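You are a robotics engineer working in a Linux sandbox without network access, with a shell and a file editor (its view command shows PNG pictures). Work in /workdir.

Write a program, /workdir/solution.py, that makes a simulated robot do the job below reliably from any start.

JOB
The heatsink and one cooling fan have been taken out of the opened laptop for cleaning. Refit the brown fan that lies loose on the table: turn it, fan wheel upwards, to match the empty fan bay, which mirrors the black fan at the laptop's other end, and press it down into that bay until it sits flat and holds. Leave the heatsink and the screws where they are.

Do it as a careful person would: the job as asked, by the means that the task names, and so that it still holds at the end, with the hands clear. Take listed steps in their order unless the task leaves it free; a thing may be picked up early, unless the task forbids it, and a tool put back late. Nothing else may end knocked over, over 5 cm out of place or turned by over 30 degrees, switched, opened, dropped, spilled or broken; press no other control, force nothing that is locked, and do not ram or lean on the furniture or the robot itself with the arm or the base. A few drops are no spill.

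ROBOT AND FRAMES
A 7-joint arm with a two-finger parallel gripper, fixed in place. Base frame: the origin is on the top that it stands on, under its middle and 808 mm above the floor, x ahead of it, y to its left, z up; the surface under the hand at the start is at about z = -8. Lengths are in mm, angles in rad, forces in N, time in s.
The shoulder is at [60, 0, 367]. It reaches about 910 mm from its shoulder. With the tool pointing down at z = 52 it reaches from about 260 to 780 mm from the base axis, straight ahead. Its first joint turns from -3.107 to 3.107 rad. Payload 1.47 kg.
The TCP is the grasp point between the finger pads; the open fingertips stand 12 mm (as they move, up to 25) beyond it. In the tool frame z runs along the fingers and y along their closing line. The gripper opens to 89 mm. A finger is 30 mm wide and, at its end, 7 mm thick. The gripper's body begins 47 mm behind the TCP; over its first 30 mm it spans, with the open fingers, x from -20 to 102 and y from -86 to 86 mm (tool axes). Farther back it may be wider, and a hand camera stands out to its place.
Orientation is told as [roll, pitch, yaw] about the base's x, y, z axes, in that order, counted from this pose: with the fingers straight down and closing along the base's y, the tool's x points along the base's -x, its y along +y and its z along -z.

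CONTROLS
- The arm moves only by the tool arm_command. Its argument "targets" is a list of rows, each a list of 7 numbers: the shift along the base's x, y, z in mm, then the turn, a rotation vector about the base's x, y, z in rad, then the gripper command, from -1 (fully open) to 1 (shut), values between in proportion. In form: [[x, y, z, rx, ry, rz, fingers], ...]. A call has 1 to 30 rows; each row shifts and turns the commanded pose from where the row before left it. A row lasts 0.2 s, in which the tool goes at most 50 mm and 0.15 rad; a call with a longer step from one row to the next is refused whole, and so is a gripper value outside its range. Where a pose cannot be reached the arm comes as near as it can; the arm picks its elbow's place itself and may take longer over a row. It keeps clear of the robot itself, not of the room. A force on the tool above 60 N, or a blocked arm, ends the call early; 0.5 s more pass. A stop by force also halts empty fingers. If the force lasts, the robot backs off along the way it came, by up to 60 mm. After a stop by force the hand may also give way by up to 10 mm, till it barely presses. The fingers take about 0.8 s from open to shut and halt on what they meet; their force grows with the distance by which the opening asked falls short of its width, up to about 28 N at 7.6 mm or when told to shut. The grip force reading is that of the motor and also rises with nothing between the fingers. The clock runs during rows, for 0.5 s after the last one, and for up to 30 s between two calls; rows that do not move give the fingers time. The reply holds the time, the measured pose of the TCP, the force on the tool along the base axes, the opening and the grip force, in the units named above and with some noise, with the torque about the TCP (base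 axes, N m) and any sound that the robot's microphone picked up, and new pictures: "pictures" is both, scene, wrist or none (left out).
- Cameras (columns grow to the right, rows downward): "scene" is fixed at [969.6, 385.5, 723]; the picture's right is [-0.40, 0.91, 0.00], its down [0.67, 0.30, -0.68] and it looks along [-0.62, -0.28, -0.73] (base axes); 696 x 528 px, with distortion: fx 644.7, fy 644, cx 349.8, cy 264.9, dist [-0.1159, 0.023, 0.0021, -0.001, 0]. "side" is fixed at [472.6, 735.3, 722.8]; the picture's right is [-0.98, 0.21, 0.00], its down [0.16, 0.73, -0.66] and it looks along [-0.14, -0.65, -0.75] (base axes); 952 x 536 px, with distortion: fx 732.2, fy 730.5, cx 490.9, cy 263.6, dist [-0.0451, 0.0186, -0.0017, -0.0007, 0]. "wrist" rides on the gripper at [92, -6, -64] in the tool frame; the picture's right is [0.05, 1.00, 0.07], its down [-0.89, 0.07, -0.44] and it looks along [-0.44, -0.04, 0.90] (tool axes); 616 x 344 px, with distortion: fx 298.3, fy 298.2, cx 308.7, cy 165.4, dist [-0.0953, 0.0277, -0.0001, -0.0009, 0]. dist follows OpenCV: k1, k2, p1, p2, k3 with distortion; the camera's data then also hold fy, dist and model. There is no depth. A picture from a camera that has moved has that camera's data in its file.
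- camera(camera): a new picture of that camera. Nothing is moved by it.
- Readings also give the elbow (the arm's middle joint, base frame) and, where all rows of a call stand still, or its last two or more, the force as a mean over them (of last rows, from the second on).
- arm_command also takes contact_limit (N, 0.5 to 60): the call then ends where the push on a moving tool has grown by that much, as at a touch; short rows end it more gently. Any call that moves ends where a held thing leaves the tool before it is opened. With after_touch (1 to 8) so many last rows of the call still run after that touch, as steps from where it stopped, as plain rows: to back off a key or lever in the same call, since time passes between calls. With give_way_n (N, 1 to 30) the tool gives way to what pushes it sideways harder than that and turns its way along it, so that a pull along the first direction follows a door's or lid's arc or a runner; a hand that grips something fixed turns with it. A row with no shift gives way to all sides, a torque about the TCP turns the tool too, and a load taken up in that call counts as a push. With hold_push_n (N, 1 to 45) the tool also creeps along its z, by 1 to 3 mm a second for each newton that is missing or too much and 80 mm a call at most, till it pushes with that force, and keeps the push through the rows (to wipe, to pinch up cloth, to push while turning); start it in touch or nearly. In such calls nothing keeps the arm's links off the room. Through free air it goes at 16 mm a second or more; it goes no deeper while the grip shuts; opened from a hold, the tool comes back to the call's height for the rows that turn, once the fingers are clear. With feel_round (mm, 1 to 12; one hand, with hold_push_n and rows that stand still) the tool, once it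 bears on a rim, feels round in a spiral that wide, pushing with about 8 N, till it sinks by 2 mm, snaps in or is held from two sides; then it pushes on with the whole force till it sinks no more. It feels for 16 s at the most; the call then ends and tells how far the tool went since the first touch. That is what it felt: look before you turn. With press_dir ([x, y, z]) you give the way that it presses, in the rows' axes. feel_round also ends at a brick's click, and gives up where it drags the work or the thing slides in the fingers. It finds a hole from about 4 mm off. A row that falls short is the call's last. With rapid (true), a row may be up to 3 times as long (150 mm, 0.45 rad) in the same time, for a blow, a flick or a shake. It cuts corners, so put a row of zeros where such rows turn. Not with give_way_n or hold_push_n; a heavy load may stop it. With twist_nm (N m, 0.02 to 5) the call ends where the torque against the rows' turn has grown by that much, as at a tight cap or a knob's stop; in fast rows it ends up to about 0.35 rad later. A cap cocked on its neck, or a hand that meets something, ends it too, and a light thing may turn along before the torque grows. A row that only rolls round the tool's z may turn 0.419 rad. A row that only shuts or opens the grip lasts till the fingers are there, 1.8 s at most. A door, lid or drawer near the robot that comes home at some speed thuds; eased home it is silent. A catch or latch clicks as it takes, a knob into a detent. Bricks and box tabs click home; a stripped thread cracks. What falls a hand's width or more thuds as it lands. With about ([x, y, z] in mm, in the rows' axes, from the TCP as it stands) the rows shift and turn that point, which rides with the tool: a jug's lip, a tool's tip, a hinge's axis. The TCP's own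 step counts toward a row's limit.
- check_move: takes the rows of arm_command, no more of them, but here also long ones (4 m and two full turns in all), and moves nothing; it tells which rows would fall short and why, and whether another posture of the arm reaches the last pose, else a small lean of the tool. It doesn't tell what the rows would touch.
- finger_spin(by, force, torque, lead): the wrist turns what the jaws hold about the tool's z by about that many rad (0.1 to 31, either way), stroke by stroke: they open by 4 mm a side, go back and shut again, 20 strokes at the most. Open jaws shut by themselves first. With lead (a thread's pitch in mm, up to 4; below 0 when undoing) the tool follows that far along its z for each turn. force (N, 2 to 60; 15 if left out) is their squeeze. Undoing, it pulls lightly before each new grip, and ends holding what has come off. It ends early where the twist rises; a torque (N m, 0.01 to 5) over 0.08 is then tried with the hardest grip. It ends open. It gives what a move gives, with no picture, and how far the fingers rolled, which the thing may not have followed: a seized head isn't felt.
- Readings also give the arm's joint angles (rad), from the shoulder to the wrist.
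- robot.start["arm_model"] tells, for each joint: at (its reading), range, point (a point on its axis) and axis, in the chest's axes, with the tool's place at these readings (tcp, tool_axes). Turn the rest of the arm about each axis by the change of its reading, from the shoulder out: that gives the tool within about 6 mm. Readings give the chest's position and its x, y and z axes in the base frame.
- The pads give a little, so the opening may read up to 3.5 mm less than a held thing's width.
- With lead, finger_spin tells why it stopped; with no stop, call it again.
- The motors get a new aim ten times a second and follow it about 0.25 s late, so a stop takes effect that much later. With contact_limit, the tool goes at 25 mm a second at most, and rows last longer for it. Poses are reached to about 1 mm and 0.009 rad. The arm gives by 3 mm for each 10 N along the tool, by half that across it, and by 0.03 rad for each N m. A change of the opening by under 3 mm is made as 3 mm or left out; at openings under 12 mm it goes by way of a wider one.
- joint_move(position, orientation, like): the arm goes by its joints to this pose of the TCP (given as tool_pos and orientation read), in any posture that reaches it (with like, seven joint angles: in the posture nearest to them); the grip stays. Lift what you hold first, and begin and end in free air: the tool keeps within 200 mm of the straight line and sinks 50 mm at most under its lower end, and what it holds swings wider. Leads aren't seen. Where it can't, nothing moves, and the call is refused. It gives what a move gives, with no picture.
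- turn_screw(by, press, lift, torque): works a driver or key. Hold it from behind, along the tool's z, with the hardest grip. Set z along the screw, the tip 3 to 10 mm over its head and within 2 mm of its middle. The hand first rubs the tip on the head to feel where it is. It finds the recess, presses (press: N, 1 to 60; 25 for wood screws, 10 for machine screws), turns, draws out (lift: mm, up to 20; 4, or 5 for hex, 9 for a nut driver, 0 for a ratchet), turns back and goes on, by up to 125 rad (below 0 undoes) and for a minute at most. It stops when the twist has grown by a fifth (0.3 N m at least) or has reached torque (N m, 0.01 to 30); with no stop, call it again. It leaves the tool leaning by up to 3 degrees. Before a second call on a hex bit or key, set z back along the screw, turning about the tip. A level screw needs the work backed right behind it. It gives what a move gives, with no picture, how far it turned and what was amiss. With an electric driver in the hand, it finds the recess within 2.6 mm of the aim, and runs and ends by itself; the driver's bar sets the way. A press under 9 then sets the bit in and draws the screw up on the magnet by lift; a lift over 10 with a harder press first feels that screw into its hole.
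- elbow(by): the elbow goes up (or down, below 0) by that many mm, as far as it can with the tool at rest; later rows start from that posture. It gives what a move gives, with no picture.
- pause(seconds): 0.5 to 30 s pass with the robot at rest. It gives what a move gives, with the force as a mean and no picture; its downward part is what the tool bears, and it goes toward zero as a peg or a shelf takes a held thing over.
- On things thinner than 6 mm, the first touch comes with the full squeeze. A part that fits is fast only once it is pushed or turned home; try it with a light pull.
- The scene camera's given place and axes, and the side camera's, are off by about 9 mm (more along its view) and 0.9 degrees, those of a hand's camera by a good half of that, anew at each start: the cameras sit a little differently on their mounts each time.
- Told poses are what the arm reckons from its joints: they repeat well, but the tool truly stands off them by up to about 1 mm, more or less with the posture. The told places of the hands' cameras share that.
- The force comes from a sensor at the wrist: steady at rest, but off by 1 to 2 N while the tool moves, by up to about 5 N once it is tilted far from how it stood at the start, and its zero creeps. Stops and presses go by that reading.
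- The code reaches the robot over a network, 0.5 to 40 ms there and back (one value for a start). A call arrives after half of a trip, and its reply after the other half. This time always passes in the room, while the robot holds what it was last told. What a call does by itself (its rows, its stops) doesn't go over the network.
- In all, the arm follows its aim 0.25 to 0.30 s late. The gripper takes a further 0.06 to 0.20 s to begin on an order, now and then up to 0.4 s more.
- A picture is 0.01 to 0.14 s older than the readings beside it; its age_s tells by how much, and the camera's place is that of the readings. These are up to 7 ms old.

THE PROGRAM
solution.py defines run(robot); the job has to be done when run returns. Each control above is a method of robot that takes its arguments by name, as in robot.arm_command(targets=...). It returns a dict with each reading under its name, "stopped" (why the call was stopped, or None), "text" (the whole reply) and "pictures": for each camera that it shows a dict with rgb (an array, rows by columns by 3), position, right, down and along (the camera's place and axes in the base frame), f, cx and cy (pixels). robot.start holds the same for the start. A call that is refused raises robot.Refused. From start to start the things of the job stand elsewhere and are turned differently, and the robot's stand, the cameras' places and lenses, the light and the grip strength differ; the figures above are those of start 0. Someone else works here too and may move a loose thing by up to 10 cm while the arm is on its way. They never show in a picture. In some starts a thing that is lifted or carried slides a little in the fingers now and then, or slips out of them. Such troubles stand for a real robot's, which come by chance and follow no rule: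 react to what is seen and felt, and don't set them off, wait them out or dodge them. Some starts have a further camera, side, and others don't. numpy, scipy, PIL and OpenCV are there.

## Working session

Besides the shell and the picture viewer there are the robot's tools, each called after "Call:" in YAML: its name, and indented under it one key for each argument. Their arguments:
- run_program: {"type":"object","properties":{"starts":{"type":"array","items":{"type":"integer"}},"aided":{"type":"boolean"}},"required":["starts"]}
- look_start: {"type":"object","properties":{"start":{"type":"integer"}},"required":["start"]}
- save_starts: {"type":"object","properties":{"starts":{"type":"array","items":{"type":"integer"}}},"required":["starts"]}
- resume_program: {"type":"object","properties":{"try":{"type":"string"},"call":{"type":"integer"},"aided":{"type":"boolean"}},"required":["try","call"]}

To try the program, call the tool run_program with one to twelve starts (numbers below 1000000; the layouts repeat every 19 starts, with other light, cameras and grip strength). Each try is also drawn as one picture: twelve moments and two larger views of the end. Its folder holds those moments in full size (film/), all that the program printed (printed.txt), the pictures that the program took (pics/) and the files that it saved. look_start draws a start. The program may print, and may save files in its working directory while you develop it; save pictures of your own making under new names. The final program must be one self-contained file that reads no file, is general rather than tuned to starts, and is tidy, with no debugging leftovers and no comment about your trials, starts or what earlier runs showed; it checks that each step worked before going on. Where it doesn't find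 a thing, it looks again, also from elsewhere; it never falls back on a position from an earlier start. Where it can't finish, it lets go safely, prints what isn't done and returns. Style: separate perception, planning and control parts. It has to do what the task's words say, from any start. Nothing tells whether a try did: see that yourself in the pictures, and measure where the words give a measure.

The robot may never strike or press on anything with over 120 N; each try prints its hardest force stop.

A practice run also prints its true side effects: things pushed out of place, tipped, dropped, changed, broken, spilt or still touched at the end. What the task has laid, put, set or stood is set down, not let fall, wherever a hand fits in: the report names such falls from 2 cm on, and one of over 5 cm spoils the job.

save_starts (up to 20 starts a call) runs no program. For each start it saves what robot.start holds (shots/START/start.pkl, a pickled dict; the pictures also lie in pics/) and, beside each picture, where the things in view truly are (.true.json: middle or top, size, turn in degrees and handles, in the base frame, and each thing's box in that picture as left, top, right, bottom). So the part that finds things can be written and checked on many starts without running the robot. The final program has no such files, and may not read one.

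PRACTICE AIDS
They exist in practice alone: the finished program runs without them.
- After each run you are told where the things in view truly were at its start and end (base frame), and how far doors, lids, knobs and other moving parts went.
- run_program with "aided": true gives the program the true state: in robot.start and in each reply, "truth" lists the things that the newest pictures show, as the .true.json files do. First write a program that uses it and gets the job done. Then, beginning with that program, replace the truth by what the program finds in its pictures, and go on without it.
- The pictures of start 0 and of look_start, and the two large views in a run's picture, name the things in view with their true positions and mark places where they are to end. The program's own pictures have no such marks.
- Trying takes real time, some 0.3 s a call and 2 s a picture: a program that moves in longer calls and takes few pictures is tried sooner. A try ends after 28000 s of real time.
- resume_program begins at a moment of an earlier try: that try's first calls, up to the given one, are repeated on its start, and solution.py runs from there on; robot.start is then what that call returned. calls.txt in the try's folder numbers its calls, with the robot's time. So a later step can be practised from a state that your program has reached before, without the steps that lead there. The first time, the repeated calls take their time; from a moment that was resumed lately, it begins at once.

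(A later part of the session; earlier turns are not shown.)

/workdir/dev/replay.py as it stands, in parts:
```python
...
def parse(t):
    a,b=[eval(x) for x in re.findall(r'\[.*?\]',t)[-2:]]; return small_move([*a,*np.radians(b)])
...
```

View /workdir/runs/023_start7001/film.png

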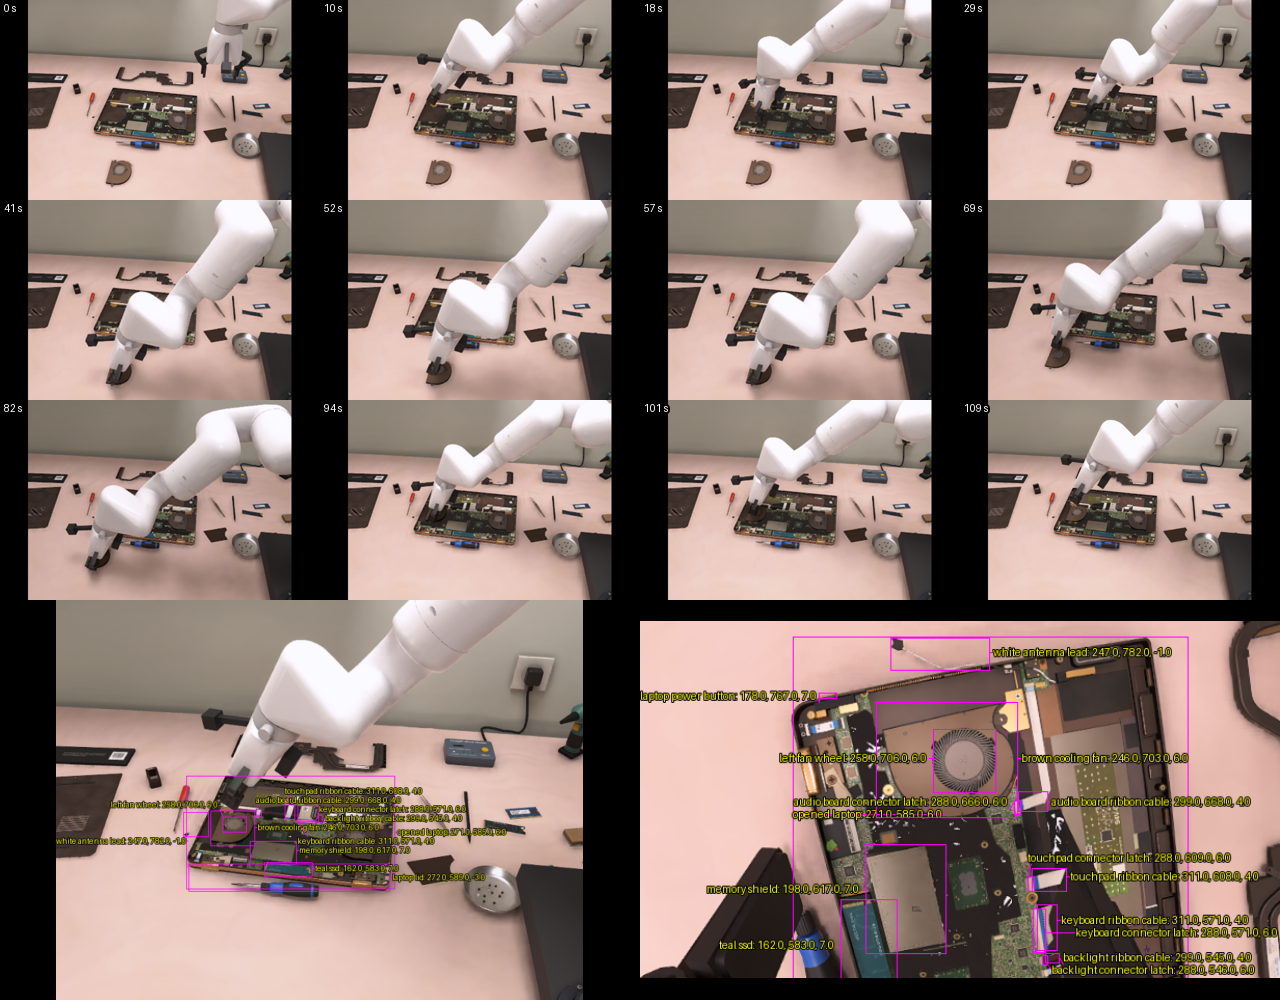

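Call:
run_program:
  starts: [7011,7012,7013,7014,7015,7016,7017,7018,7019]

```text
start 7011: the program ran to its end; ended at 86 s after 54 calls; force stops 0; side effects: none; picture: runs/024_start7011/film.png
truly, at the start (base frame, mm): opened laptop middle [564.0, 119.0, 3.0], turned -126.0 degrees; memory shield middle [523.0, 188.0, 4.0], turned -126.0 degrees; teal ssd middle [474.0, 182.0, 4.0], turned -126.0 degrees; blue precision screwdriver middle [453.0, 247.0, 2.0], turned -42.0 degrees; ssd screw middle [450.0, 149.0, 4.0], turned -126.0 degrees; touchpad connector latch middle [591.0, 129.0, 3.0], turned to -0.0 degrees (shut 0.0, open 90.0); laptop lid middle [565.0, 119.0, -5.0], turned to -0.0 degrees (shut 0.0, open 135.0); keyboard connector latch middle [569.0, 99.0, 3.0], turned to -0.0 degrees (shut 0.0, open 90.0); audio board ribbon cable middle [635.0, 170.0, 1.0], turned to -0.0 degrees (shut 0.0, open 50.0); laptop power button middle [594.0, 321.0, 4.0], slid to -0.0 (shut 0.0, open 1.0); touchpad ribbon cable middle [610.0, 115.0, 1.0], turned to -0.0 degrees (shut 0.0, open 50.0); backlight ribbon cable middle [563.0, 71.0, 1.0], turned to -0.0 degrees (shut 0.0, open 50.0); keyboard ribbon cable middle [588.0, 84.0, 1.0], turned to -0.0 degrees (shut 0.0, open 50.0); sensor ribbon cable middle [557.0, 62.0, 1.0], turned to -0.0 degrees (shut 0.0, open 50.0); usb board connector latch middle [530.0, 46.0, 3.0], turned to -0.0 degrees (shut 0.0, open 90.0); black cooling fan middle [480.0, 47.0, 3.0], turned -126.0 degrees
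truly, at the end (base frame, mm): opened laptop middle [564.0, 119.0, 3.0], turned -127.0 degrees; brown cooling fan middle [613.0, 230.0, 3.0], turned -125.0 degrees; left fan wheel middle [624.0, 225.0, 3.0], turned to -0.7 degrees (shut 0.0, open 360.0); audio board connector latch middle [625.0, 176.0, 3.0], turned to -0.0 degrees (shut 0.0, open 90.0); audio board ribbon cable middle [635.0, 170.0, 1.0], turned to -0.0 degrees (shut 0.0, open 50.0); memory shield middle [524.0, 188.0, 4.0], turned -127.0 degrees; touchpad connector latch middle [591.0, 129.0, 3.0], turned to -0.0 degrees (shut 0.0, open 90.0); laptop power button middle [595.0, 321.0, 4.0], slid to -0.0 (shut 0.0, open 1.0); white antenna lead middle [660.0, 293.0, -4.0], turned to 0.0 degrees (shut 0.0, open 150.0); touchpad ribbon cable middle [610.0, 115.0, 1.0], turned to -0.0 degrees (shut 0.0, open 50.0); laptop lid middle [565.0, 119.0, -5.0], turned to -0.0 degrees (shut 0.0, open 135.0); keyboard connector latch middle [569.0, 99.0, 3.0], turned to -0.0 degrees (shut 0.0, open 90.0); teal ssd middle [474.0, 182.0, 4.0], turned -127.0 degrees; keyboard ribbon cable middle [588.0, 85.0, 1.0], turned to 0.0 degrees (shut 0.0, open 50.0); backlight connector latch middle [555.0, 78.0, 3.0], turned to -0.0 degrees (shut 0.0, open 90.0); backlight ribbon cable middle [564.0, 71.0, 1.0], turned to -0.0 degrees (shut 0.0, open 50.0)
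truly, parts that move: touchpad connector latch turns from 0 (shut) to 90 (open) degrees: -0 at the start, -0 to -0 on the way, -0 at the end; laptop lid turns from 0 (shut) to 135 (open) degrees: -0 at the start, -0 to -0 on the way, -0 at the end; keyboard connector latch turns from 0 (shut) to 90 (open) degrees: -0 at the start, -0 to -0 on the way, -0 at the end; audio board ribbon cable turns from 0 (shut) to 50 (open) degrees: -0 at the start, -0 to -0 on the way, -0 at the end; laptop power button slides from 0 (shut) to 1 (open) mm: -0 at the start, -0 to -0 on the way, -0 at the end; touchpad ribbon cable turns from 0 (shut) to 50 (open) degrees: -0 at the start, -0 to -0 on the way, -0 at the end; backlight ribbon cable turns from 0 (shut) to 50 (open) degrees: -0 at the start, -0 to -0 on the way, -0 at the end; keyboard ribbon cable turns from 0 (shut) to 50 (open) degrees: -0 at the start, -0 to -0 on the way, 0 at the end
The brown fan has snapped into its bay and sits flat.

start 7012: the program ran to its end; ended at 80 s after 49 calls; force stops 0; side effects: none; picture: runs/024_start7012/film.png
truly, at the start (base frame, mm): opened laptop middle [535.0, 124.0, 6.0], turned -136.0 degrees; black cooling fan middle [440.0, 67.0, 6.0], turned -136.0 degrees; right fan wheel middle [441.0, 57.0, 6.0], turned to -0.0 degrees (shut 0.0, open 360.0); red antenna lead middle [421.0, 40.0, 10.0], turned to -0.0 degrees (shut 0.0, open 150.0); usb board connector latch middle [488.0, 58.0, 7.0], turned to -0.0 degrees (shut 0.0, open 90.0); teal ssd middle [456.0, 201.0, 7.0], turned -136.0 degrees; keyboard connector latch middle [536.0, 103.0, 7.0], turned to -0.0 degrees (shut 0.0, open 90.0); sensor ribbon cable middle [518.0, 69.0, 5.0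], turned to -0.0 degrees (shut 0.0, open 50.0); usb board ribbon cable middle [499.0, 45.0, 4.0], turned to -0.0 degrees (shut 0.0, open 50.0); backlight ribbon cable middle [526.0, 77.0, 5.0], turned to -0.0 degrees (shut 0.0, open 50.0); memory shield middle [506.0, 199.0, 7.0], turned -136.0 degrees; blue precision screwdriver middle [428.0, 236.0, 6.0], turned -42.0 degrees; laptop lid middle [535.0, 124.0, -2.0], turned to -0.0 degrees (shut 0.0, open 135.0); keyboard ribbon cable middle [552.0, 86.0, 4.0], turned to -0.0 degrees (shut 0.0, open 50.0); touchpad ribbon cable middle [579.0, 112.0, 4.0], turned to -0.0 degrees (shut 0.0, open 50.0); audio board ribbon cable middle [613.0, 163.0, 5.0], turned to -0.0 degrees (shut 0.0, open 50.0)
truly, at the end (base frame, mm): opened laptop middle [535.0, 124.0, 6.0], turned -136.0 degrees; brown cooling fan middle [601.0, 225.0, 6.0], turned -136.0 degrees; memory shield middle [506.0, 199.0, 7.0], turned -136.0 degrees; audio board connector latch middle [604.0, 169.0, 7.0], turned to -0.0 degrees (shut 0.0, open 90.0); left fan wheel middle [611.0, 218.0, 6.0], turned to 0.1 degrees (shut 0.0, open 360.0); audio board ribbon cable middle [613.0, 163.0, 5.0], turned to -0.0 degrees (shut 0.0, open 50.0); touchpad connector latch middle [563.0, 129.0, 7.0], turned to -0.0 degrees (shut 0.0, open 90.0); touchpad ribbon cable middle [579.0, 112.0, 4.0], turned to 0.0 degrees (shut 0.0, open 50.0); laptop lid middle [535.0, 124.0, -2.0], turned to -0.0 degrees (shut 0.0, open 135.0); keyboard connector latch middle [536.0, 103.0, 7.0], turned to -0.0 degrees (shut 0.0, open 90.0); teal ssd middle [456.0, 201.0, 7.0], turned -136.0 degrees; keyboard ribbon cable middle [552.0, 86.0, 4.0], turned to 0.0 degrees (shut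 0.0, open 50.0); laptop power button middle [599.0, 318.0, 7.0], slid to -0.0 (shut 0.0, open 1.0); white antenna lead middle [658.0, 279.0, 0.0], turned to 0.0 degrees (shut 0.0, open 150.0); backlight ribbon cable middle [526.0, 77.0, 5.0], turned to -0.0 degrees (shut 0.0, open 50.0); sensor ribbon cable middle [518.0, 69.0, 5.0], turned to -0.0 degrees (shut 0.0, open 50.0)
truly, parts that move: right fan wheel turns from 0 (shut) to 360 (open) degrees: -0 at the start, -0 to -0 on the way, -0 at the end; red antenna lead turns from 0 (shut) to 150 (open) degrees: -0 at the start, -0 to -0 on the way, -0 at the end; usb board connector latch turns from 0 (shut) to 90 (open) degrees: -0 at the start, -0 to -0 on the way, -0 at the end; keyboard connector latch turns from 0 (shut) to 90 (open) degrees: -0 at the start, -0 to -0 on the way, -0 at the end; sensor ribbon cable turns from 0 (shut) to 50 (open) degrees: -0 at the start, -0 to -0 on the way, -0 at the end; usb board ribbon cable turns from 0 (shut) to 50 (open) degrees: -0 at the start, -0 to -0 on the way, -0 at the end; backlight ribbon cable turns from 0 (shut) to 50 (open) degrees: -0 at the start, -0 to -0 on the way, -0 at the end; laptop lid turns from 0 (shut) to 135 (open) degrees: -0 at the start, -0 to -0 on the way, -0 at the end
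The brown fan has snapped into its bay and sits flat.

start 7013: the program ran to its end; ended at 76 s after 49 calls; force stops 0; side effects: none; picture: runs/024_start7013/film.png
truly, at the start (base frame, mm): opened laptop middle [483.0, 366.0, 5.0], turned 8.0 degrees; laptop power button middle [318.0, 245.0, 6.0], slid to -0.0 (shut 0.0, open 1.0); white antenna lead middle [292.0, 311.0, -1.0], turned to 0.0 degrees (shut 0.0, open 150.0); audio board ribbon cable middle [397.0, 380.0, 4.0], turned to -0.0 degrees (shut 0.0, open 50.0); red screwdriver middle [237.0, 369.0, 1.0], turned -167.0 degrees; memory shield middle [463.0, 289.0, 6.0], turned 8.0 degrees; touchpad ribbon cable middle [454.0, 402.0, 3.0], turned to -0.0 degrees (shut 0.0, open 50.0); teal ssd middle [502.0, 259.0, 6.0], turned 8.0 degrees; laptop lid middle [482.0, 367.0, -3.0], turned to -0.0 degrees (shut 0.0, open 135.0); keyboard connector latch middle [494.0, 385.0, 6.0], turned to -0.0 degrees (shut 0.0, open 90.0); blue precision screwdriver middle [477.0, 213.0, 5.0], turned 96.0 degrees; keyboard ribbon cable middle [491.0, 408.0, 3.0], turned to -0.0 degrees (shut 0.0, open 50.0); backlight ribbon cable middle [517.0, 400.0, 4.0], turned to -0.0 degrees (shut 0.0, open 50.0); left fan wheel middle [450.0, 108.0, -3.0], turned to 0.0 degrees (shut 0.0, open 360.0); bit magnetiser middle [140.0, 467.0, 4.0], turned 35.0 degrees; sensor ribbon cable middle [528.0, 402.0, 4.0], turned to -0.0 degrees (shut 0.0, open 50.0)
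truly, at the end (base frame, mm): opened laptop middle [483.0, 366.0, 5.0], turned 8.0 degrees; brown cooling fan middle [370.0, 323.0, 5.0], turned 8.0 degrees; left fan wheel middle [366.0, 334.0, 5.0], turned to 0.9 degrees (shut 0.0, open 360.0); white antenna lead middle [292.0, 311.0, -1.0], turned to 0.0 degrees (shut 0.0, open 150.0); audio board connector latch middle [400.0, 370.0, 6.0], turned to -0.0 degrees (shut 0.0, open 90.0); audio board ribbon cable middle [397.0, 380.0, 4.0], turned to -0.0 degrees (shut 0.0, open 50.0); memory shield middle [463.0, 289.0, 6.0], turned 8.0 degrees; touchpad ribbon cable middle [454.0, 402.0, 3.0], turned to 0.0 degrees (shut 0.0, open 50.0); red screwdriver middle [237.0, 369.0, 1.0], turned -167.0 degrees; laptop lid middle [482.0, 367.0, -3.0], turned to -0.0 degrees (shut 0.0, open 135.0); teal ssd middle [502.0, 259.0, 6.0], turned 8.0 degrees; keyboard connector latch middle [494.0, 385.0, 6.0], turned to -0.0 degrees (shut 0.0, open 90.0); keyboard ribbon cable middle [491.0, 408.0, 3.0], turned to 0.0 degrees (shut 0.0, open 50.0); blue precision screwdriver middle [477.0, 213.0, 5.0], turned 96.0 degrees; backlight ribbon cable middle [517.0, 400.0, 4.0], turned to -0.0 degrees (shut 0.0, open 50.0); sensor ribbon cable middle [528.0, 402.0, 4.0], turned to -0.0 degrees (shut 0.0, open 50.0)
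truly, parts that move: laptop power button slides from 0 (shut) to 1 (open) mm: -0 at the start, -0 to -0 on the way, -0 at the end; white antenna lead turns from 0 (shut) to 150 (open) degrees: 0 at the start, 0 to 0 on the way, 0 at the end; audio board ribbon cable turns from 0 (shut) to 50 (open) degrees: -0 at the start, -0 to -0 on the way, -0 at the end; touchpad ribbon cable turns from 0 (shut) to 50 (open) degrees: -0 at the start, -0 to -0 on the way, 0 at the end; laptop lid turns from 0 (shut) to 135 (open) degrees: -0 at the start, -0 to -0 on the way, -0 at the end; keyboard connector latch turns from 0 (shut) to 90 (open) degrees: -0 at the start, -0 to -0 on the way, -0 at the end; keyboard ribbon cable turns from 0 (shut) to 50 (open) degrees: -0 at the start, -0 to -0 on the way, 0 at the end; backlight ribbon cable turns from 0 (shut) to 50 (open) degrees: -0 at the start, -0 to -0 on the way, -0 at the end
The brown fan has snapped into its bay and sits flat.

start 7014: the program ran to its end; ended at 80 s after 49 calls; force stops 0; side effects: none; picture: runs/024_start7014/film.png
truly, at the start (base frame, mm): opened laptop middle [572.0, 205.0, 4.0], turned -130.0 degrees; memory shield middle [535.0, 275.0, 5.0], turned -130.0 degrees; touchpad connector latch middle [600.0, 213.0, 4.0], turned to -0.0 degrees (shut 0.0, open 90.0); teal ssd middle [486.0, 272.0, 5.0], turned -130.0 degrees; audio board ribbon cable middle [646.0, 252.0, 2.0], turned to -0.0 degrees (shut 0.0, open 50.0); laptop lid middle [573.0, 204.0, -4.0], turned to -0.0 degrees (shut 0.0, open 135.0); keyboard connector latch middle [576.0, 184.0, 4.0], turned to -0.0 degrees (shut 0.0, open 90.0); touchpad ribbon cable middle [618.0, 198.0, 2.0], turned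 to -0.0 degrees (shut 0.0, open 50.0); laptop power button middle [613.0, 405.0, 5.0], slid to -0.0 (shut 0.0, open 1.0); blue precision screwdriver middle [469.0, 311.0, 3.0], turned -41.0 degrees; backlight connector latch middle [560.0, 164.0, 4.0], turned to -0.0 degrees (shut 0.0, open 90.0); keyboard ribbon cable middle [594.0, 169.0, 2.0], turned to -0.0 degrees (shut 0.0, open 50.0); sensor connector latch middle [553.0, 155.0, 4.0], turned to -0.0 degrees (shut 0.0, open 90.0); backlight ribbon cable middle [569.0, 157.0, 2.0], turned to -0.0 degrees (shut 0.0, open 50.0); white antenna lead middle [677.0, 373.0, -2.0], turned to 0.0 degrees (shut 0.0, open 150.0); sensor ribbon cable middle [563.0, 148.0, 2.0], turned to -0.0 degrees (shut 0.0, open 50.0)
truly, at the end (base frame, mm): opened laptop middle [572.0, 205.0, 4.0], turned -130.0 degrees; brown cooling fan middle [626.0, 312.0, 4.0], turned -130.0 degrees; left fan wheel middle [638.0, 307.0, 4.0], turned to -0.2 degrees (shut 0.0, open 360.0); audio board connector latch middle [636.0, 258.0, 4.0], turned to -0.0 degrees (shut 0.0, open 90.0); memory shield middle [535.0, 275.0, 5.0], turned -130.0 degrees; audio board ribbon cable middle [646.0, 252.0, 2.0], turned to 0.0 degrees (shut 0.0, open 50.0); touchpad connector latch middle [600.0, 213.0, 4.0], turned to -0.0 degrees (shut 0.0, open 90.0); touchpad ribbon cable middle [618.0, 198.0, 2.0], turned to 0.0 degrees (shut 0.0, open 50.0); laptop lid middle [573.0, 204.0, -4.0], turned to -0.0 degrees (shut 0.0, open 135.0); keyboard connector latch middle [576.0, 184.0, 4.0], turned to -0.0 degrees (shut 0.0, open 90.0); teal ssd middle [486.0, 272.0, 5.0], turned -130.0 degrees; keyboard ribbon cable middle [594.0, 169.0, 2.0], turned to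 0.0 degrees (shut 0.0, open 50.0); laptop power button middle [613.0, 405.0, 5.0], slid to -0.0 (shut 0.0, open 1.0); backlight connector latch middle [560.0, 164.0, 4.0], turned to -0.0 degrees (shut 0.0, open 90.0); white antenna lead middle [677.0, 373.0, -2.0], turned to 0.0 degrees (shut 0.0, open 150.0); backlight ribbon cable middle [569.0, 157.0, 2.0], turned to -0.0 degrees (shut 0.0, open 50.0)
truly, parts that move: touchpad connector latch turns from 0 (shut) to 90 (open) degrees: -0 at the start, -0 to -0 on the way, -0 at the end; audio board ribbon cable turns from 0 (shut) to 50 (open) degrees: -0 at the start, -0 to -0 on the way, 0 at the end; laptop lid turns from 0 (shut) to 135 (open) degrees: -0 at the start, -0 to -0 on the way, -0 at the end; keyboard connector latch turns from 0 (shut) to 90 (open) degrees: -0 at the start, -0 to -0 on the way, -0 at the end; touchpad ribbon cable turns from 0 (shut) to 50 (open) degrees: -0 at the start, -0 to -0 on the way, 0 at the end; laptop power button slides from 0 (shut) to 1 (open) mm: -0 at the start, -0 to -0 on the way, -0 at the end; backlight connector latch turns from 0 (shut) to 90 (open) degrees: -0 at the start, -0 to -0 on the way, -0 at the end; keyboard ribbon cable turns from 0 (shut) to 50 (open) degrees: -0 at the start, -0 to -0 on the way, 0 at the end
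The brown fan has snapped into its bay and sits flat.

start 7015: the program ran to its end; ended at 81 s after 49 calls; force stops 0; side effects: none; picture: runs/024_start7015/film.png
truly, at the start (base frame, mm): opened laptop middle [535.0, 151.0, 3.0], turned -128.0 degrees; blue precision screwdriver middle [424.0, 254.0, 2.0], turned -38.0 degrees; teal ssd middle [447.0, 216.0, 4.0], turned -128.0 degrees; memory shield middle [496.0, 221.0, 4.0], turned -128.0 degrees; left fan wheel middle [367.0, 347.0, -5.0], turned to 0.0 degrees (shut 0.0, open 360.0); brown cooling fan middle [356.0, 353.0, -5.0], turned -129.0 degrees; black cooling fan middle [450.0, 81.0, 3.0], turned -128.0 degrees; right fan wheel middle [452.0, 71.0, 3.0], turned to -0.0 degrees (shut 0.0, open 360.0); red antenna lead middle [435.0, 51.0, 7.0], turned to -0.0 degrees (shut 0.0, open 150.0); laptop lid middle [536.0, 151.0, -5.0], turned to -0.0 degrees (shut 0.0, open 135.0); keyboard connector latch middle [540.0, 130.0, 3.0], turned to -0.0 degrees (shut 0.0, open 90.0); usb board connector latch middle [499.0, 79.0, 3.0], turned to -0.0 degrees (shut 0.0, open 90.0); backlight ribbon cable middle [533.0, 103.0, 1.0], turned to -0.0 degrees (shut 0.0, open 50.0); sensor ribbon cable middle [527.0, 94.0, 1.0], turned to -0.0 degrees (shut 0.0, open 50.0); usb board ribbon cable middle [512.0, 68.0, 1.0], turned to -0.0 degrees (shut 0.0, open 50.0); keyboard ribbon cable middle [558.0, 116.0, 1.0], turned to -0.0 degrees (shut 0.0, open 50.0)
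truly, at the end (base frame, mm): opened laptop middle [535.0, 151.0, 3.0], turned -128.0 degrees; brown cooling fan middle [586.0, 261.0, 3.0], turned -128.0 degrees; left fan wheel middle [597.0, 255.0, 3.0], turned to -0.3 degrees (shut 0.0, open 360.0); memory shield middle [496.0, 221.0, 4.0], turned -128.0 degrees; audio board connector latch middle [597.0, 206.0, 3.0], turned to -0.0 degrees (shut 0.0, open 90.0); audio board ribbon cable middle [607.0, 201.0, 1.0], turned to -0.0 degrees (shut 0.0, open 50.0); touchpad connector latch middle [562.0, 160.0, 3.0], turned to -0.0 degrees (shut 0.0, open 90.0); laptop power button middle [570.0, 352.0, 4.0], slid to -0.0 (shut 0.0, open 1.0); teal ssd middle [447.0, 216.0, 4.0], turned -128.0 degrees; touchpad ribbon cable middle [581.0, 146.0, 1.0], turned to 0.0 degrees (shut 0.0, open 50.0); laptop lid middle [536.0, 151.0, -5.0], turned to -0.0 degrees (shut 0.0, open 135.0); white antenna lead middle [635.0, 323.0, -3.0], turned to 0.0 degrees (shut 0.0, open 150.0); keyboard connector latch middle [540.0, 130.0, 3.0], turned to -0.0 degrees (shut 0.0, open 90.0); keyboard ribbon cable middle [558.0, 116.0, 1.0], turned to -0.0 degrees (shut 0.0, open 50.0); blue precision screwdriver middle [424.0, 254.0, 2.0], turned -38.0 degrees; backlight ribbon cable middle [533.0, 103.0, 1.0], turned to -0.0 degrees (shut 0.0, open 50.0)
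truly, parts that move: left fan wheel turns from 0 (shut) to 360 (open) degrees: 0 at the start, -0.3 to 0.1 on the way, -0.3 at the end; right fan wheel turns from 0 (shut) to 360 (open) degrees: -0 at the start, -0 to -0 on the way, -0 at the end; red antenna lead turns from 0 (shut) to 150 (open) degrees: -0 at the start, -0 to -0 on the way, -0 at the end; laptop lid turns from 0 (shut) to 135 (open) degrees: -0 at the start, -0 to -0 on the way, -0 at the end; keyboard connector latch turns from 0 (shut) to 90 (open) degrees: -0 at the start, -0 to -0 on the way, -0 at the end; usb board connector latch turns from 0 (shut) to 90 (open) degrees: -0 at the start, -0 to -0 on the way, -0 at the end; backlight ribbon cable turns from 0 (shut) to 50 (open) degrees: -0 at the start, -0 to -0 on the way, -0 at the end; sensor ribbon cable turns from 0 (shut) to 50 (open) degrees: -0 at the start, -0 to -0 on the way, -0 at the end
The brown fan has snapped into its bay and sits flat.

start 7016: the program ran to its end; ended at 80 s after 49 calls; force stops 0; side effects: none; picture: runs/024_start7016/film.png
truly, at the start (base frame, mm): opened laptop middle [584.0, 134.0, 11.0], turned -132.0 degrees; brown cooling fan middle [419.0, 339.0, 2.0], turned -132.0 degrees; left fan wheel middle [430.0, 333.0, 2.0], turned to 0.0 degrees (shut 0.0, open 360.0); blue precision screwdriver middle [481.0, 237.0, 10.0], turned -41.0 degrees; teal ssd middle [500.0, 204.0, 12.0], turned -132.0 degrees; memory shield middle [549.0, 206.0, 12.0], turned -132.0 degrees; plastic pry card middle [330.0, 44.0, 0.0], turned -124.0 degrees; black cooling fan middle [494.0, 70.0, 10.0], turned -132.0 degrees; right fan wheel middle [496.0, 59.0, 11.0], turned to -0.0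 degrees (shut 0.0, open 360.0); red antenna lead middle [477.0, 41.0, 15.0], turned to -0.0 degrees (shut 0.0, open 150.0); laptop lid middle [584.0, 134.0, 2.0], turned to -0.0 degrees (shut 0.0, open 135.0); laptop power button middle [632.0, 333.0, 11.0], slid to -0.0 (shut 0.0, open 1.0); usb board connector latch middle [543.0, 64.0, 11.0], turned to -0.0 degrees (shut 0.0, open 90.0); keyboard connector latch middle [587.0, 113.0, 11.0], turned to -0.0 degrees (shut 0.0, open 90.0); touchpad connector latch middle [611.0, 141.0, 11.0], turned to -0.0 degrees (shut 0.0, open 90.0); backlight ribbon cable middle [578.0, 86.0, 9.0], turned to -0.0 degrees (shut 0.0, open 50.0)
truly, at the end (base frame, mm): opened laptop middle [584.0, 134.0, 11.0], turned -132.0 degrees; brown cooling fan middle [642.0, 240.0, 10.0], turned -132.0 degrees; left fan wheel middle [653.0, 234.0, 11.0], turned to -0.2 degrees (shut 0.0, open 360.0); memory shield middle [549.0, 206.0, 12.0], turned -132.0 degrees; audio board connector latch middle [649.0, 185.0, 11.0], turned to -0.0 degrees (shut 0.0, open 90.0); audio board ribbon cable middle [659.0, 179.0, 9.0], turned to 0.0 degrees (shut 0.0, open 50.0); touchpad connector latch middle [611.0, 141.0, 11.0], turned to -0.0 degrees (shut 0.0, open 90.0); laptop power button middle [632.0, 333.0, 11.0], slid to -0.0 (shut 0.0, open 1.0); teal ssd middle [500.0, 204.0, 12.0], turned -132.0 degrees; touchpad ribbon cable middle [629.0, 126.0, 9.0], turned to 0.0 degrees (shut 0.0, open 50.0); laptop lid middle [584.0, 134.0, 2.0], turned to -0.0 degrees (shut 0.0, open 135.0); white antenna lead middle [694.0, 299.0, 4.0], turned to 0.0 degrees (shut 0.0, open 150.0); keyboard connector latch middle [587.0, 113.0, 11.0], turned to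 -0.0 degrees (shut 0.0, open 90.0); keyboard ribbon cable middle [604.0, 97.0, 9.0], turned to 0.0 degrees (shut 0.0, open 50.0); blue precision screwdriver middle [481.0, 237.0, 10.0], turned -41.0 degrees; backlight ribbon cable middle [578.0, 86.0, 9.0], turned to -0.0 degrees (shut 0.0, open 50.0)
truly, parts that move: left fan wheel turns from 0 (shut) to 360 (open) degrees: 0 at the start, -0.3 to 0 on the way, -0.2 at the end; right fan wheel turns from 0 (shut) to 360 (open) degrees: -0 at the start, -0 to -0 on the way, -0 at the end; red antenna lead turns from 0 (shut) to 150 (open) degrees: -0 at the start, -0 to -0 on the way, -0 at the end; laptop lid turns from 0 (shut) to 135 (open) degrees: -0 at the start, -0 to -0 on the way, -0 at the end; laptop power button slides from 0 (shut) to 1 (open) mm: -0 at the start, -0 to -0 on the way, -0 at the end; usb board connector latch turns from 0 (shut) to 90 (open) degrees: -0 at the start, -0 to -0 on the way, -0 at the end; keyboard connector latch turns from 0 (shut) to 90 (open) degrees: -0 at the start, -0 to -0 on the way, -0 at the end; touchpad connector latch turns from 0 (shut) to 90 (open) degrees: -0 at the start, -0 to -0 on the way, -0 at the end
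The brown fan has snapped into its bay and sits flat.

start 7017: the program ran to its end; ended at 80 s after 49 calls; force stops 0; side effects: none; picture: runs/024_start7017/film.png
truly, at the start (base frame, mm): opened laptop middle [564.0, 93.0, 7.0], turned -136.0 degrees; right fan screw middle [505.0, 46.0, 8.0], turned -136.0 degrees; backlight connector latch middle [548.0, 54.0, 7.0], turned to -0.0 degrees (shut 0.0, open 90.0); usb board connector latch middle [518.0, 27.0, 7.0], turned to -0.0 degrees (shut 0.0, open 90.0); sensor ribbon cable middle [548.0, 38.0, 5.0], turned to -0.0 degrees (shut 0.0, open 50.0); backlight ribbon cable middle [555.0, 46.0, 5.0], turned to -0.0 degrees (shut 0.0, open 50.0); usb board ribbon cable middle [529.0, 14.0, 5.0], turned to -0.0 degrees (shut 0.0, open 50.0); keyboard connector latch middle [566.0, 72.0, 7.0], turned to -0.0 degrees (shut 0.0, open 90.0); keyboard ribbon cable middle [582.0, 55.0, 4.0], turned to -0.0 degrees (shut 0.0, open 50.0); right fan wheel middle [470.0, 26.0, 6.0], turned to -0.0 degrees (shut 0.0, open 360.0); black cooling fan middle [470.0, 37.0, 6.0], turned -136.0 degrees; right fan screw middle [474.0, -14.0, 8.0], turned -136.0 degrees; red antenna lead middle [451.0, 9.0, 10.0], turned to -0.0 degrees (shut 0.0, open 150.0); touchpad connector latch middle [593.0, 98.0, 7.0], turned to -0.0 degrees (shut 0.0, open 90.0); laptop lid middle [565.0, 93.0, -2.0], turned to -0.0 degrees (shut 0.0, open 135.0); touchpad ribbon cable middle [609.0, 81.0, 4.0], turned to -0.0 degrees (shut 0.0, open 50.0)
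truly, at the end (base frame, mm): opened laptop middle [564.0, 93.0, 7.0], turned -136.0 degrees; brown cooling fan middle [631.0, 194.0, 6.0], turned -136.0 degrees; memory shield middle [536.0, 168.0, 7.0], turned -136.0 degrees; left fan wheel middle [642.0, 187.0, 6.0], turned to -1.1 degrees (shut 0.0, open 360.0); audio board connector latch middle [634.0, 138.0, 7.0], turned to -0.0 degrees (shut 0.0, open 90.0); audio board ribbon cable middle [643.0, 131.0, 5.0], turned to -0.0 degrees (shut 0.0, open 50.0); touchpad connector latch middle [593.0, 98.0, 7.0], turned to -0.0 degrees (shut 0.0, open 90.0); teal ssd middle [487.0, 170.0, 7.0], turned -136.0 degrees; laptop lid middle [565.0, 93.0, -2.0], turned to -0.0 degrees (shut 0.0, open 135.0); laptop power button middle [629.0, 287.0, 7.0], slid to -0.0 (shut 0.0, open 1.0); touchpad ribbon cable middle [609.0, 81.0, 4.0], turned to 0.0 degrees (shut 0.0, open 50.0); keyboard connector latch middle [566.0, 72.0, 7.0], turned to -0.0 degrees (shut 0.0, open 90.0); white antenna lead middle [688.0, 248.0, 0.0], turned to 0.0 degrees (shut 0.0, open 150.0); keyboard ribbon cable middle [582.0, 55.0, 4.0], turned to 0.0 degrees (shut 0.0, open 50.0); blue precision screwdriver middle [477.0, 224.0, 6.0], turned -49.0 degrees; backlight connector latch middle [548.0, 54.0, 7.0], turned to -0.0 degrees (shut 0.0, open 90.0)
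truly, parts that move: backlight connector latch turns from 0 (shut) to 90 (open) degrees: -0 at the start, -0 to -0 on the way, -0 at the end; usb board connector latch turns from 0 (shut) to 90 (open) degrees: -0 at the start, -0 to -0 on the way, -0 at the end; sensor ribbon cable turns from 0 (shut) to 50 (open) degrees: -0 at the start, -0 to -0 on the way, -0 at the end; backlight ribbon cable turns from 0 (shut) to 50 (open) degrees: -0 at the start, -0 to -0 on the way, -0 at the end; usb board ribbon cable turns from 0 (shut) to 50 (open) degrees: -0 at the start, -0 to -0 on the way, -0 at the end; keyboard connector latch turns from 0 (shut) to 90 (open) degrees: -0 at the start, -0 to -0 on the way, -0 at the end; keyboard ribbon cable turns from 0 (shut) to 50 (open) degrees: -0 at the start, -0 to -0 on the way, 0 at the end; right fan wheel turns from 0 (shut) to 360 (open) degrees: -0 at the start, -0 to -0 on the way, -0 at the end
The brown fan has snapped into its bay and sits flat.

start 7018: the program ran to its end; ended at 112 s after 61 calls; force stops 0; side effects: none; picture: runs/024_start7018/film.png
truly, at the start (base frame, mm): opened laptop middle [593.0, 113.0, 5.0], turned -130.0 degrees; red antenna lead middle [490.0, 16.0, 9.0], turned to -0.0 degrees (shut 0.0, open 150.0); right fan wheel middle [507.0, 35.0, 5.0], turned to -0.0 degrees (shut 0.0, open 360.0); usb board ribbon cable middle [566.0, 30.0, 3.0], turned to -0.0 degrees (shut 0.0, open 50.0); usb board connector latch middle [554.0, 41.0, 5.0], turned to -0.0 degrees (shut 0.0, open 90.0); black cooling fan middle [505.0, 45.0, 5.0], turned -130.0 degrees; sensor ribbon cable middle [583.0, 56.0, 3.0], turned to -0.0 degrees (shut 0.0, open 50.0);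 steel tweezers middle [430.0, -92.0, -2.0], turned -123.0 degrees; tweezers leg middle [418.0, -91.0, -2.0], turned to -0.0 degrees (shut 0.0, open 3.0); backlight ribbon cable middle [589.0, 64.0, 3.0], turned to -0.0 degrees (shut 0.0, open 50.0); keyboard ribbon cable middle [614.0, 76.0, 3.0], turned to -0.0 degrees (shut 0.0, open 50.0); keyboard connector latch middle [597.0, 92.0, 5.0], turned to -0.0 degrees (shut 0.0, open 90.0); laptop lid middle [594.0, 112.0, -3.0], turned to -0.0 degrees (shut 0.0, open 135.0); nylon spudger middle [383.0, -158.0, -3.0], turned 36.0 degrees; touchpad ribbon cable middle [638.0, 105.0, 3.0], turned to -0.0 degrees (shut 0.0, open 50.0); touchpad connector latch middle [620.0, 121.0, 5.0], turned to -0.0 degrees (shut 0.0, open 90.0)
truly, at the end (base frame, mm): opened laptop middle [593.0, 112.0, 5.0], turned -130.0 degrees; brown cooling fan middle [648.0, 220.0, 5.0], turned -130.0 degrees; left fan wheel middle [659.0, 215.0, 5.0], turned to -1.0 degrees (shut 0.0, open 360.0); audio board connector latch middle [657.0, 165.0, 5.0], turned to -0.0 degrees (shut 0.0, open 90.0); memory shield middle [556.0, 183.0, 6.0], turned -130.0 degrees; audio board ribbon cable middle [666.0, 159.0, 3.0], turned to -0.0 degrees (shut 0.0, open 50.0); touchpad connector latch middle [620.0, 120.0, 5.0], turned to -0.0 degrees (shut 0.0, open 90.0); touchpad ribbon cable middle [638.0, 105.0, 3.0], turned to 0.0 degrees (shut 0.0, open 50.0); laptop power button middle [634.0, 312.0, 6.0], slid to -0.0 (shut 0.0, open 1.0); laptop lid middle [593.0, 112.0, -3.0], turned to -0.0 degrees (shut 0.0, open 135.0); keyboard connector latch middle [597.0, 91.0, 5.0], turned to -0.0 degrees (shut 0.0, open 90.0); teal ssd middle [506.0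, 180.0, 6.0], turned -130.0 degrees; white antenna lead middle [698.0, 281.0, -1.0], turned to 0.0 degrees (shut 0.0, open 150.0); keyboard ribbon cable middle [614.0, 76.0, 3.0], turned to 0.0 degrees (shut 0.0, open 50.0); blue precision screwdriver middle [508.0, 238.0, 4.0], turned -50.0 degrees; backlight connector latch middle [580.0, 71.0, 5.0], turned to -0.0 degrees (shut 0.0, open 90.0)
truly, parts that move: red antenna lead turns from 0 (shut) to 150 (open) degrees: -0 at the start, -0 to -0 on the way, -0 at the end; right fan wheel turns from 0 (shut) to 360 (open) degrees: -0 at the start, -0 to -0 on the way, -0 at the end; usb board ribbon cable turns from 0 (shut) to 50 (open) degrees: -0 at the start, -0 to -0 on the way, -0 at the end; usb board connector latch turns from 0 (shut) to 90 (open) degrees: -0 at the start, -0 to -0 on the way, -0 at the end; sensor ribbon cable turns from 0 (shut) to 50 (open) degrees: -0 at the start, -0 to -0 on the way, -0 at the end; tweezers leg turns from 0 (shut) to 3 (open) degrees: -0 at the start, -0 to -0 on the way, -0 at the end; backlight ribbon cable turns from 0 (shut) to 50 (open) degrees: -0 at the start, -0 to -0 on the way, -0 at the end; keyboard ribbon cable turns from 0 (shut) to 50 (open) degrees: -0 at the start, -0 to -0 on the way, 0 at the end
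Setback: a move ended early: stopped in row 6: the held thing left the tool; the commanded pose is now the measured one
The brown fan has snapped into its bay and sits flat.

start 7019: the program ran to its end; ended at 78 s after 49 calls; force stops 0; side effects: none; picture: runs/024_start7019/film.png
truly, at the start (base frame, mm): opened laptop middle [334.0, 640.0, 4.0], turned -93.0 degrees; plastic pry card middle [184.0, 431.0, -7.0], turned -67.0 degrees; blue precision screwdriver middle [190.0, 662.0, 3.0], turned -5.0 degrees; brown cooling fan middle [80.0, 707.0, -5.0], turned -95.0 degrees; left fan wheel middle [92.0, 708.0, -5.0], turned to 0.0 degrees (shut 0.0, open 360.0); teal ssd middle [225.0, 642.0, 5.0], turned -93.0 degrees; screw dish middle [177.0, 274.0, 1.0], turned -91.0 degrees; black cooling fan middle [305.0, 534.0, 4.0], turned -93.0 degrees; red antenna lead middle [310.0, 501.0, 8.0], turned to -0.0 degrees (shut 0.0, open 150.0); right fan wheel middle [313.0, 527.0, 4.0], turned to -0.0 degrees (shut 0.0, open 360.0); memory shield middle [262.0, 675.0, 5.0], turned -93.0 degrees; syringe cap middle [145.0, 181.0, -4.0], turned -95.0 degrees; usb board connector latch middle [347.0, 560.0, 4.0], turned to -0.0 degrees (shut 0.0, open 90.0); usb board ribbon cable middle [363.0, 559.0, 2.0], turned to -0.0 degrees (shut 0.0, open 50.0); thermal paste syringe middle [179.0, 178.0, -3.0], turned -95.0 degrees; sensor ribbon cable middle [361.0, 589.0, 2.0], turned to -0.0 degrees (shut 0.0, open 50.0)
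truly, at the end (base frame, mm): opened laptop middle [335.0, 640.0, 4.0], turned -93.0 degrees; memory shield middle [263.0, 675.0, 5.0], turned -93.0 degrees; brown cooling fan middle [314.0, 759.0, 4.0], turned -92.0 degrees; audio board connector latch middle [354.0, 721.0, 4.0], turned to -0.0 degrees (shut 0.0, open 90.0); left fan wheel middle [326.0, 761.0, 4.0], turned to -0.7 degrees (shut 0.0, open 360.0); audio board ribbon cable middle [365.0, 722.0, 2.0], turned to -0.0 degrees (shut 0.0, open 50.0); touchpad connector latch middle [352.0, 663.0, 4.0], turned to -0.0 degrees (shut 0.0, open 90.0); laptop lid middle [336.0, 640.0, -5.0], turned to -0.0 degrees (shut 0.0, open 135.0); touchpad ribbon cable middle [375.0, 662.0, 2.0], turned to 0.0 degrees (shut 0.0, open 50.0); keyboard connector latch middle [350.0, 626.0, 4.0], turned to -0.0 degrees (shut 0.0, open 90.0); teal ssd middle [225.0, 642.0, 5.0], turned -93.0 degrees; keyboard ribbon cable middle [374.0, 624.0, 2.0], turned to -0.0 degrees (shut 0.0, open 50.0); backlight connector latch middle [350.0, 600.0, 4.0], turned to -0.0 degrees (shut 0.0, open 90.0); laptop power button middle [248.0, 825.0, 5.0], slid to -0.0 (shut 0.0, open 1.0); backlight ribbon cable middle [361.0, 600.0, 2.0], turned to -0.0 degrees (shut 0.0, open 50.0); sensor connector latch middle [349.0, 589.0, 4.0], turned to -0.0 degrees (shut 0.0, open 90.0)
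truly, parts that move: left fan wheel turns from 0 (shut) to 360 (open) degrees: 0 at the start, -0.7 to 0 on the way, -0.7 at the end; red antenna lead turns from 0 (shut) to 150 (open) degrees: -0 at the start, -0 to -0 on the way, -0 at the end; right fan wheel turns from 0 (shut) to 360 (open) degrees: -0 at the start, -0 to -0 on the way, -0 at the end; usb board connector latch turns from 0 (shut) to 90 (open) degrees: -0 at the start, -0 to -0 on the way, -0 at the end; usb board ribbon cable turns from 0 (shut) to 50 (open) degrees: -0 at the start, -0 to -0 on the way, -0 at the end; sensor ribbon cable turns from 0 (shut) to 50 (open) degrees: -0 at the start, -0 to -0 on the way, -0 at the end; audio board ribbon cable turns from 0 (shut) to 50 (open) degrees: -0 at the start, -0 to -0 on the way, -0 at the end; laptop lid turns from 0 (shut) to 135 (open) degrees: -0 at the start, -0 to -0 on the way, -0 at the end
The brown fan has snapped into its bay and sits flat.
```

```bash
cd /workdir && md5sum solution.py && wc -l solution.py && python3 -c "import ast;ast.parse(open('solution.py').read());print('parses')" && grep -nE "open\(|pickle|truth|imwrite|imread|np\.load|np\.save" solution.py
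```

```text
6fc511932ffed6bcbd2f54cbd1fdc4e6  solution.py
927 solution.py
parses
```

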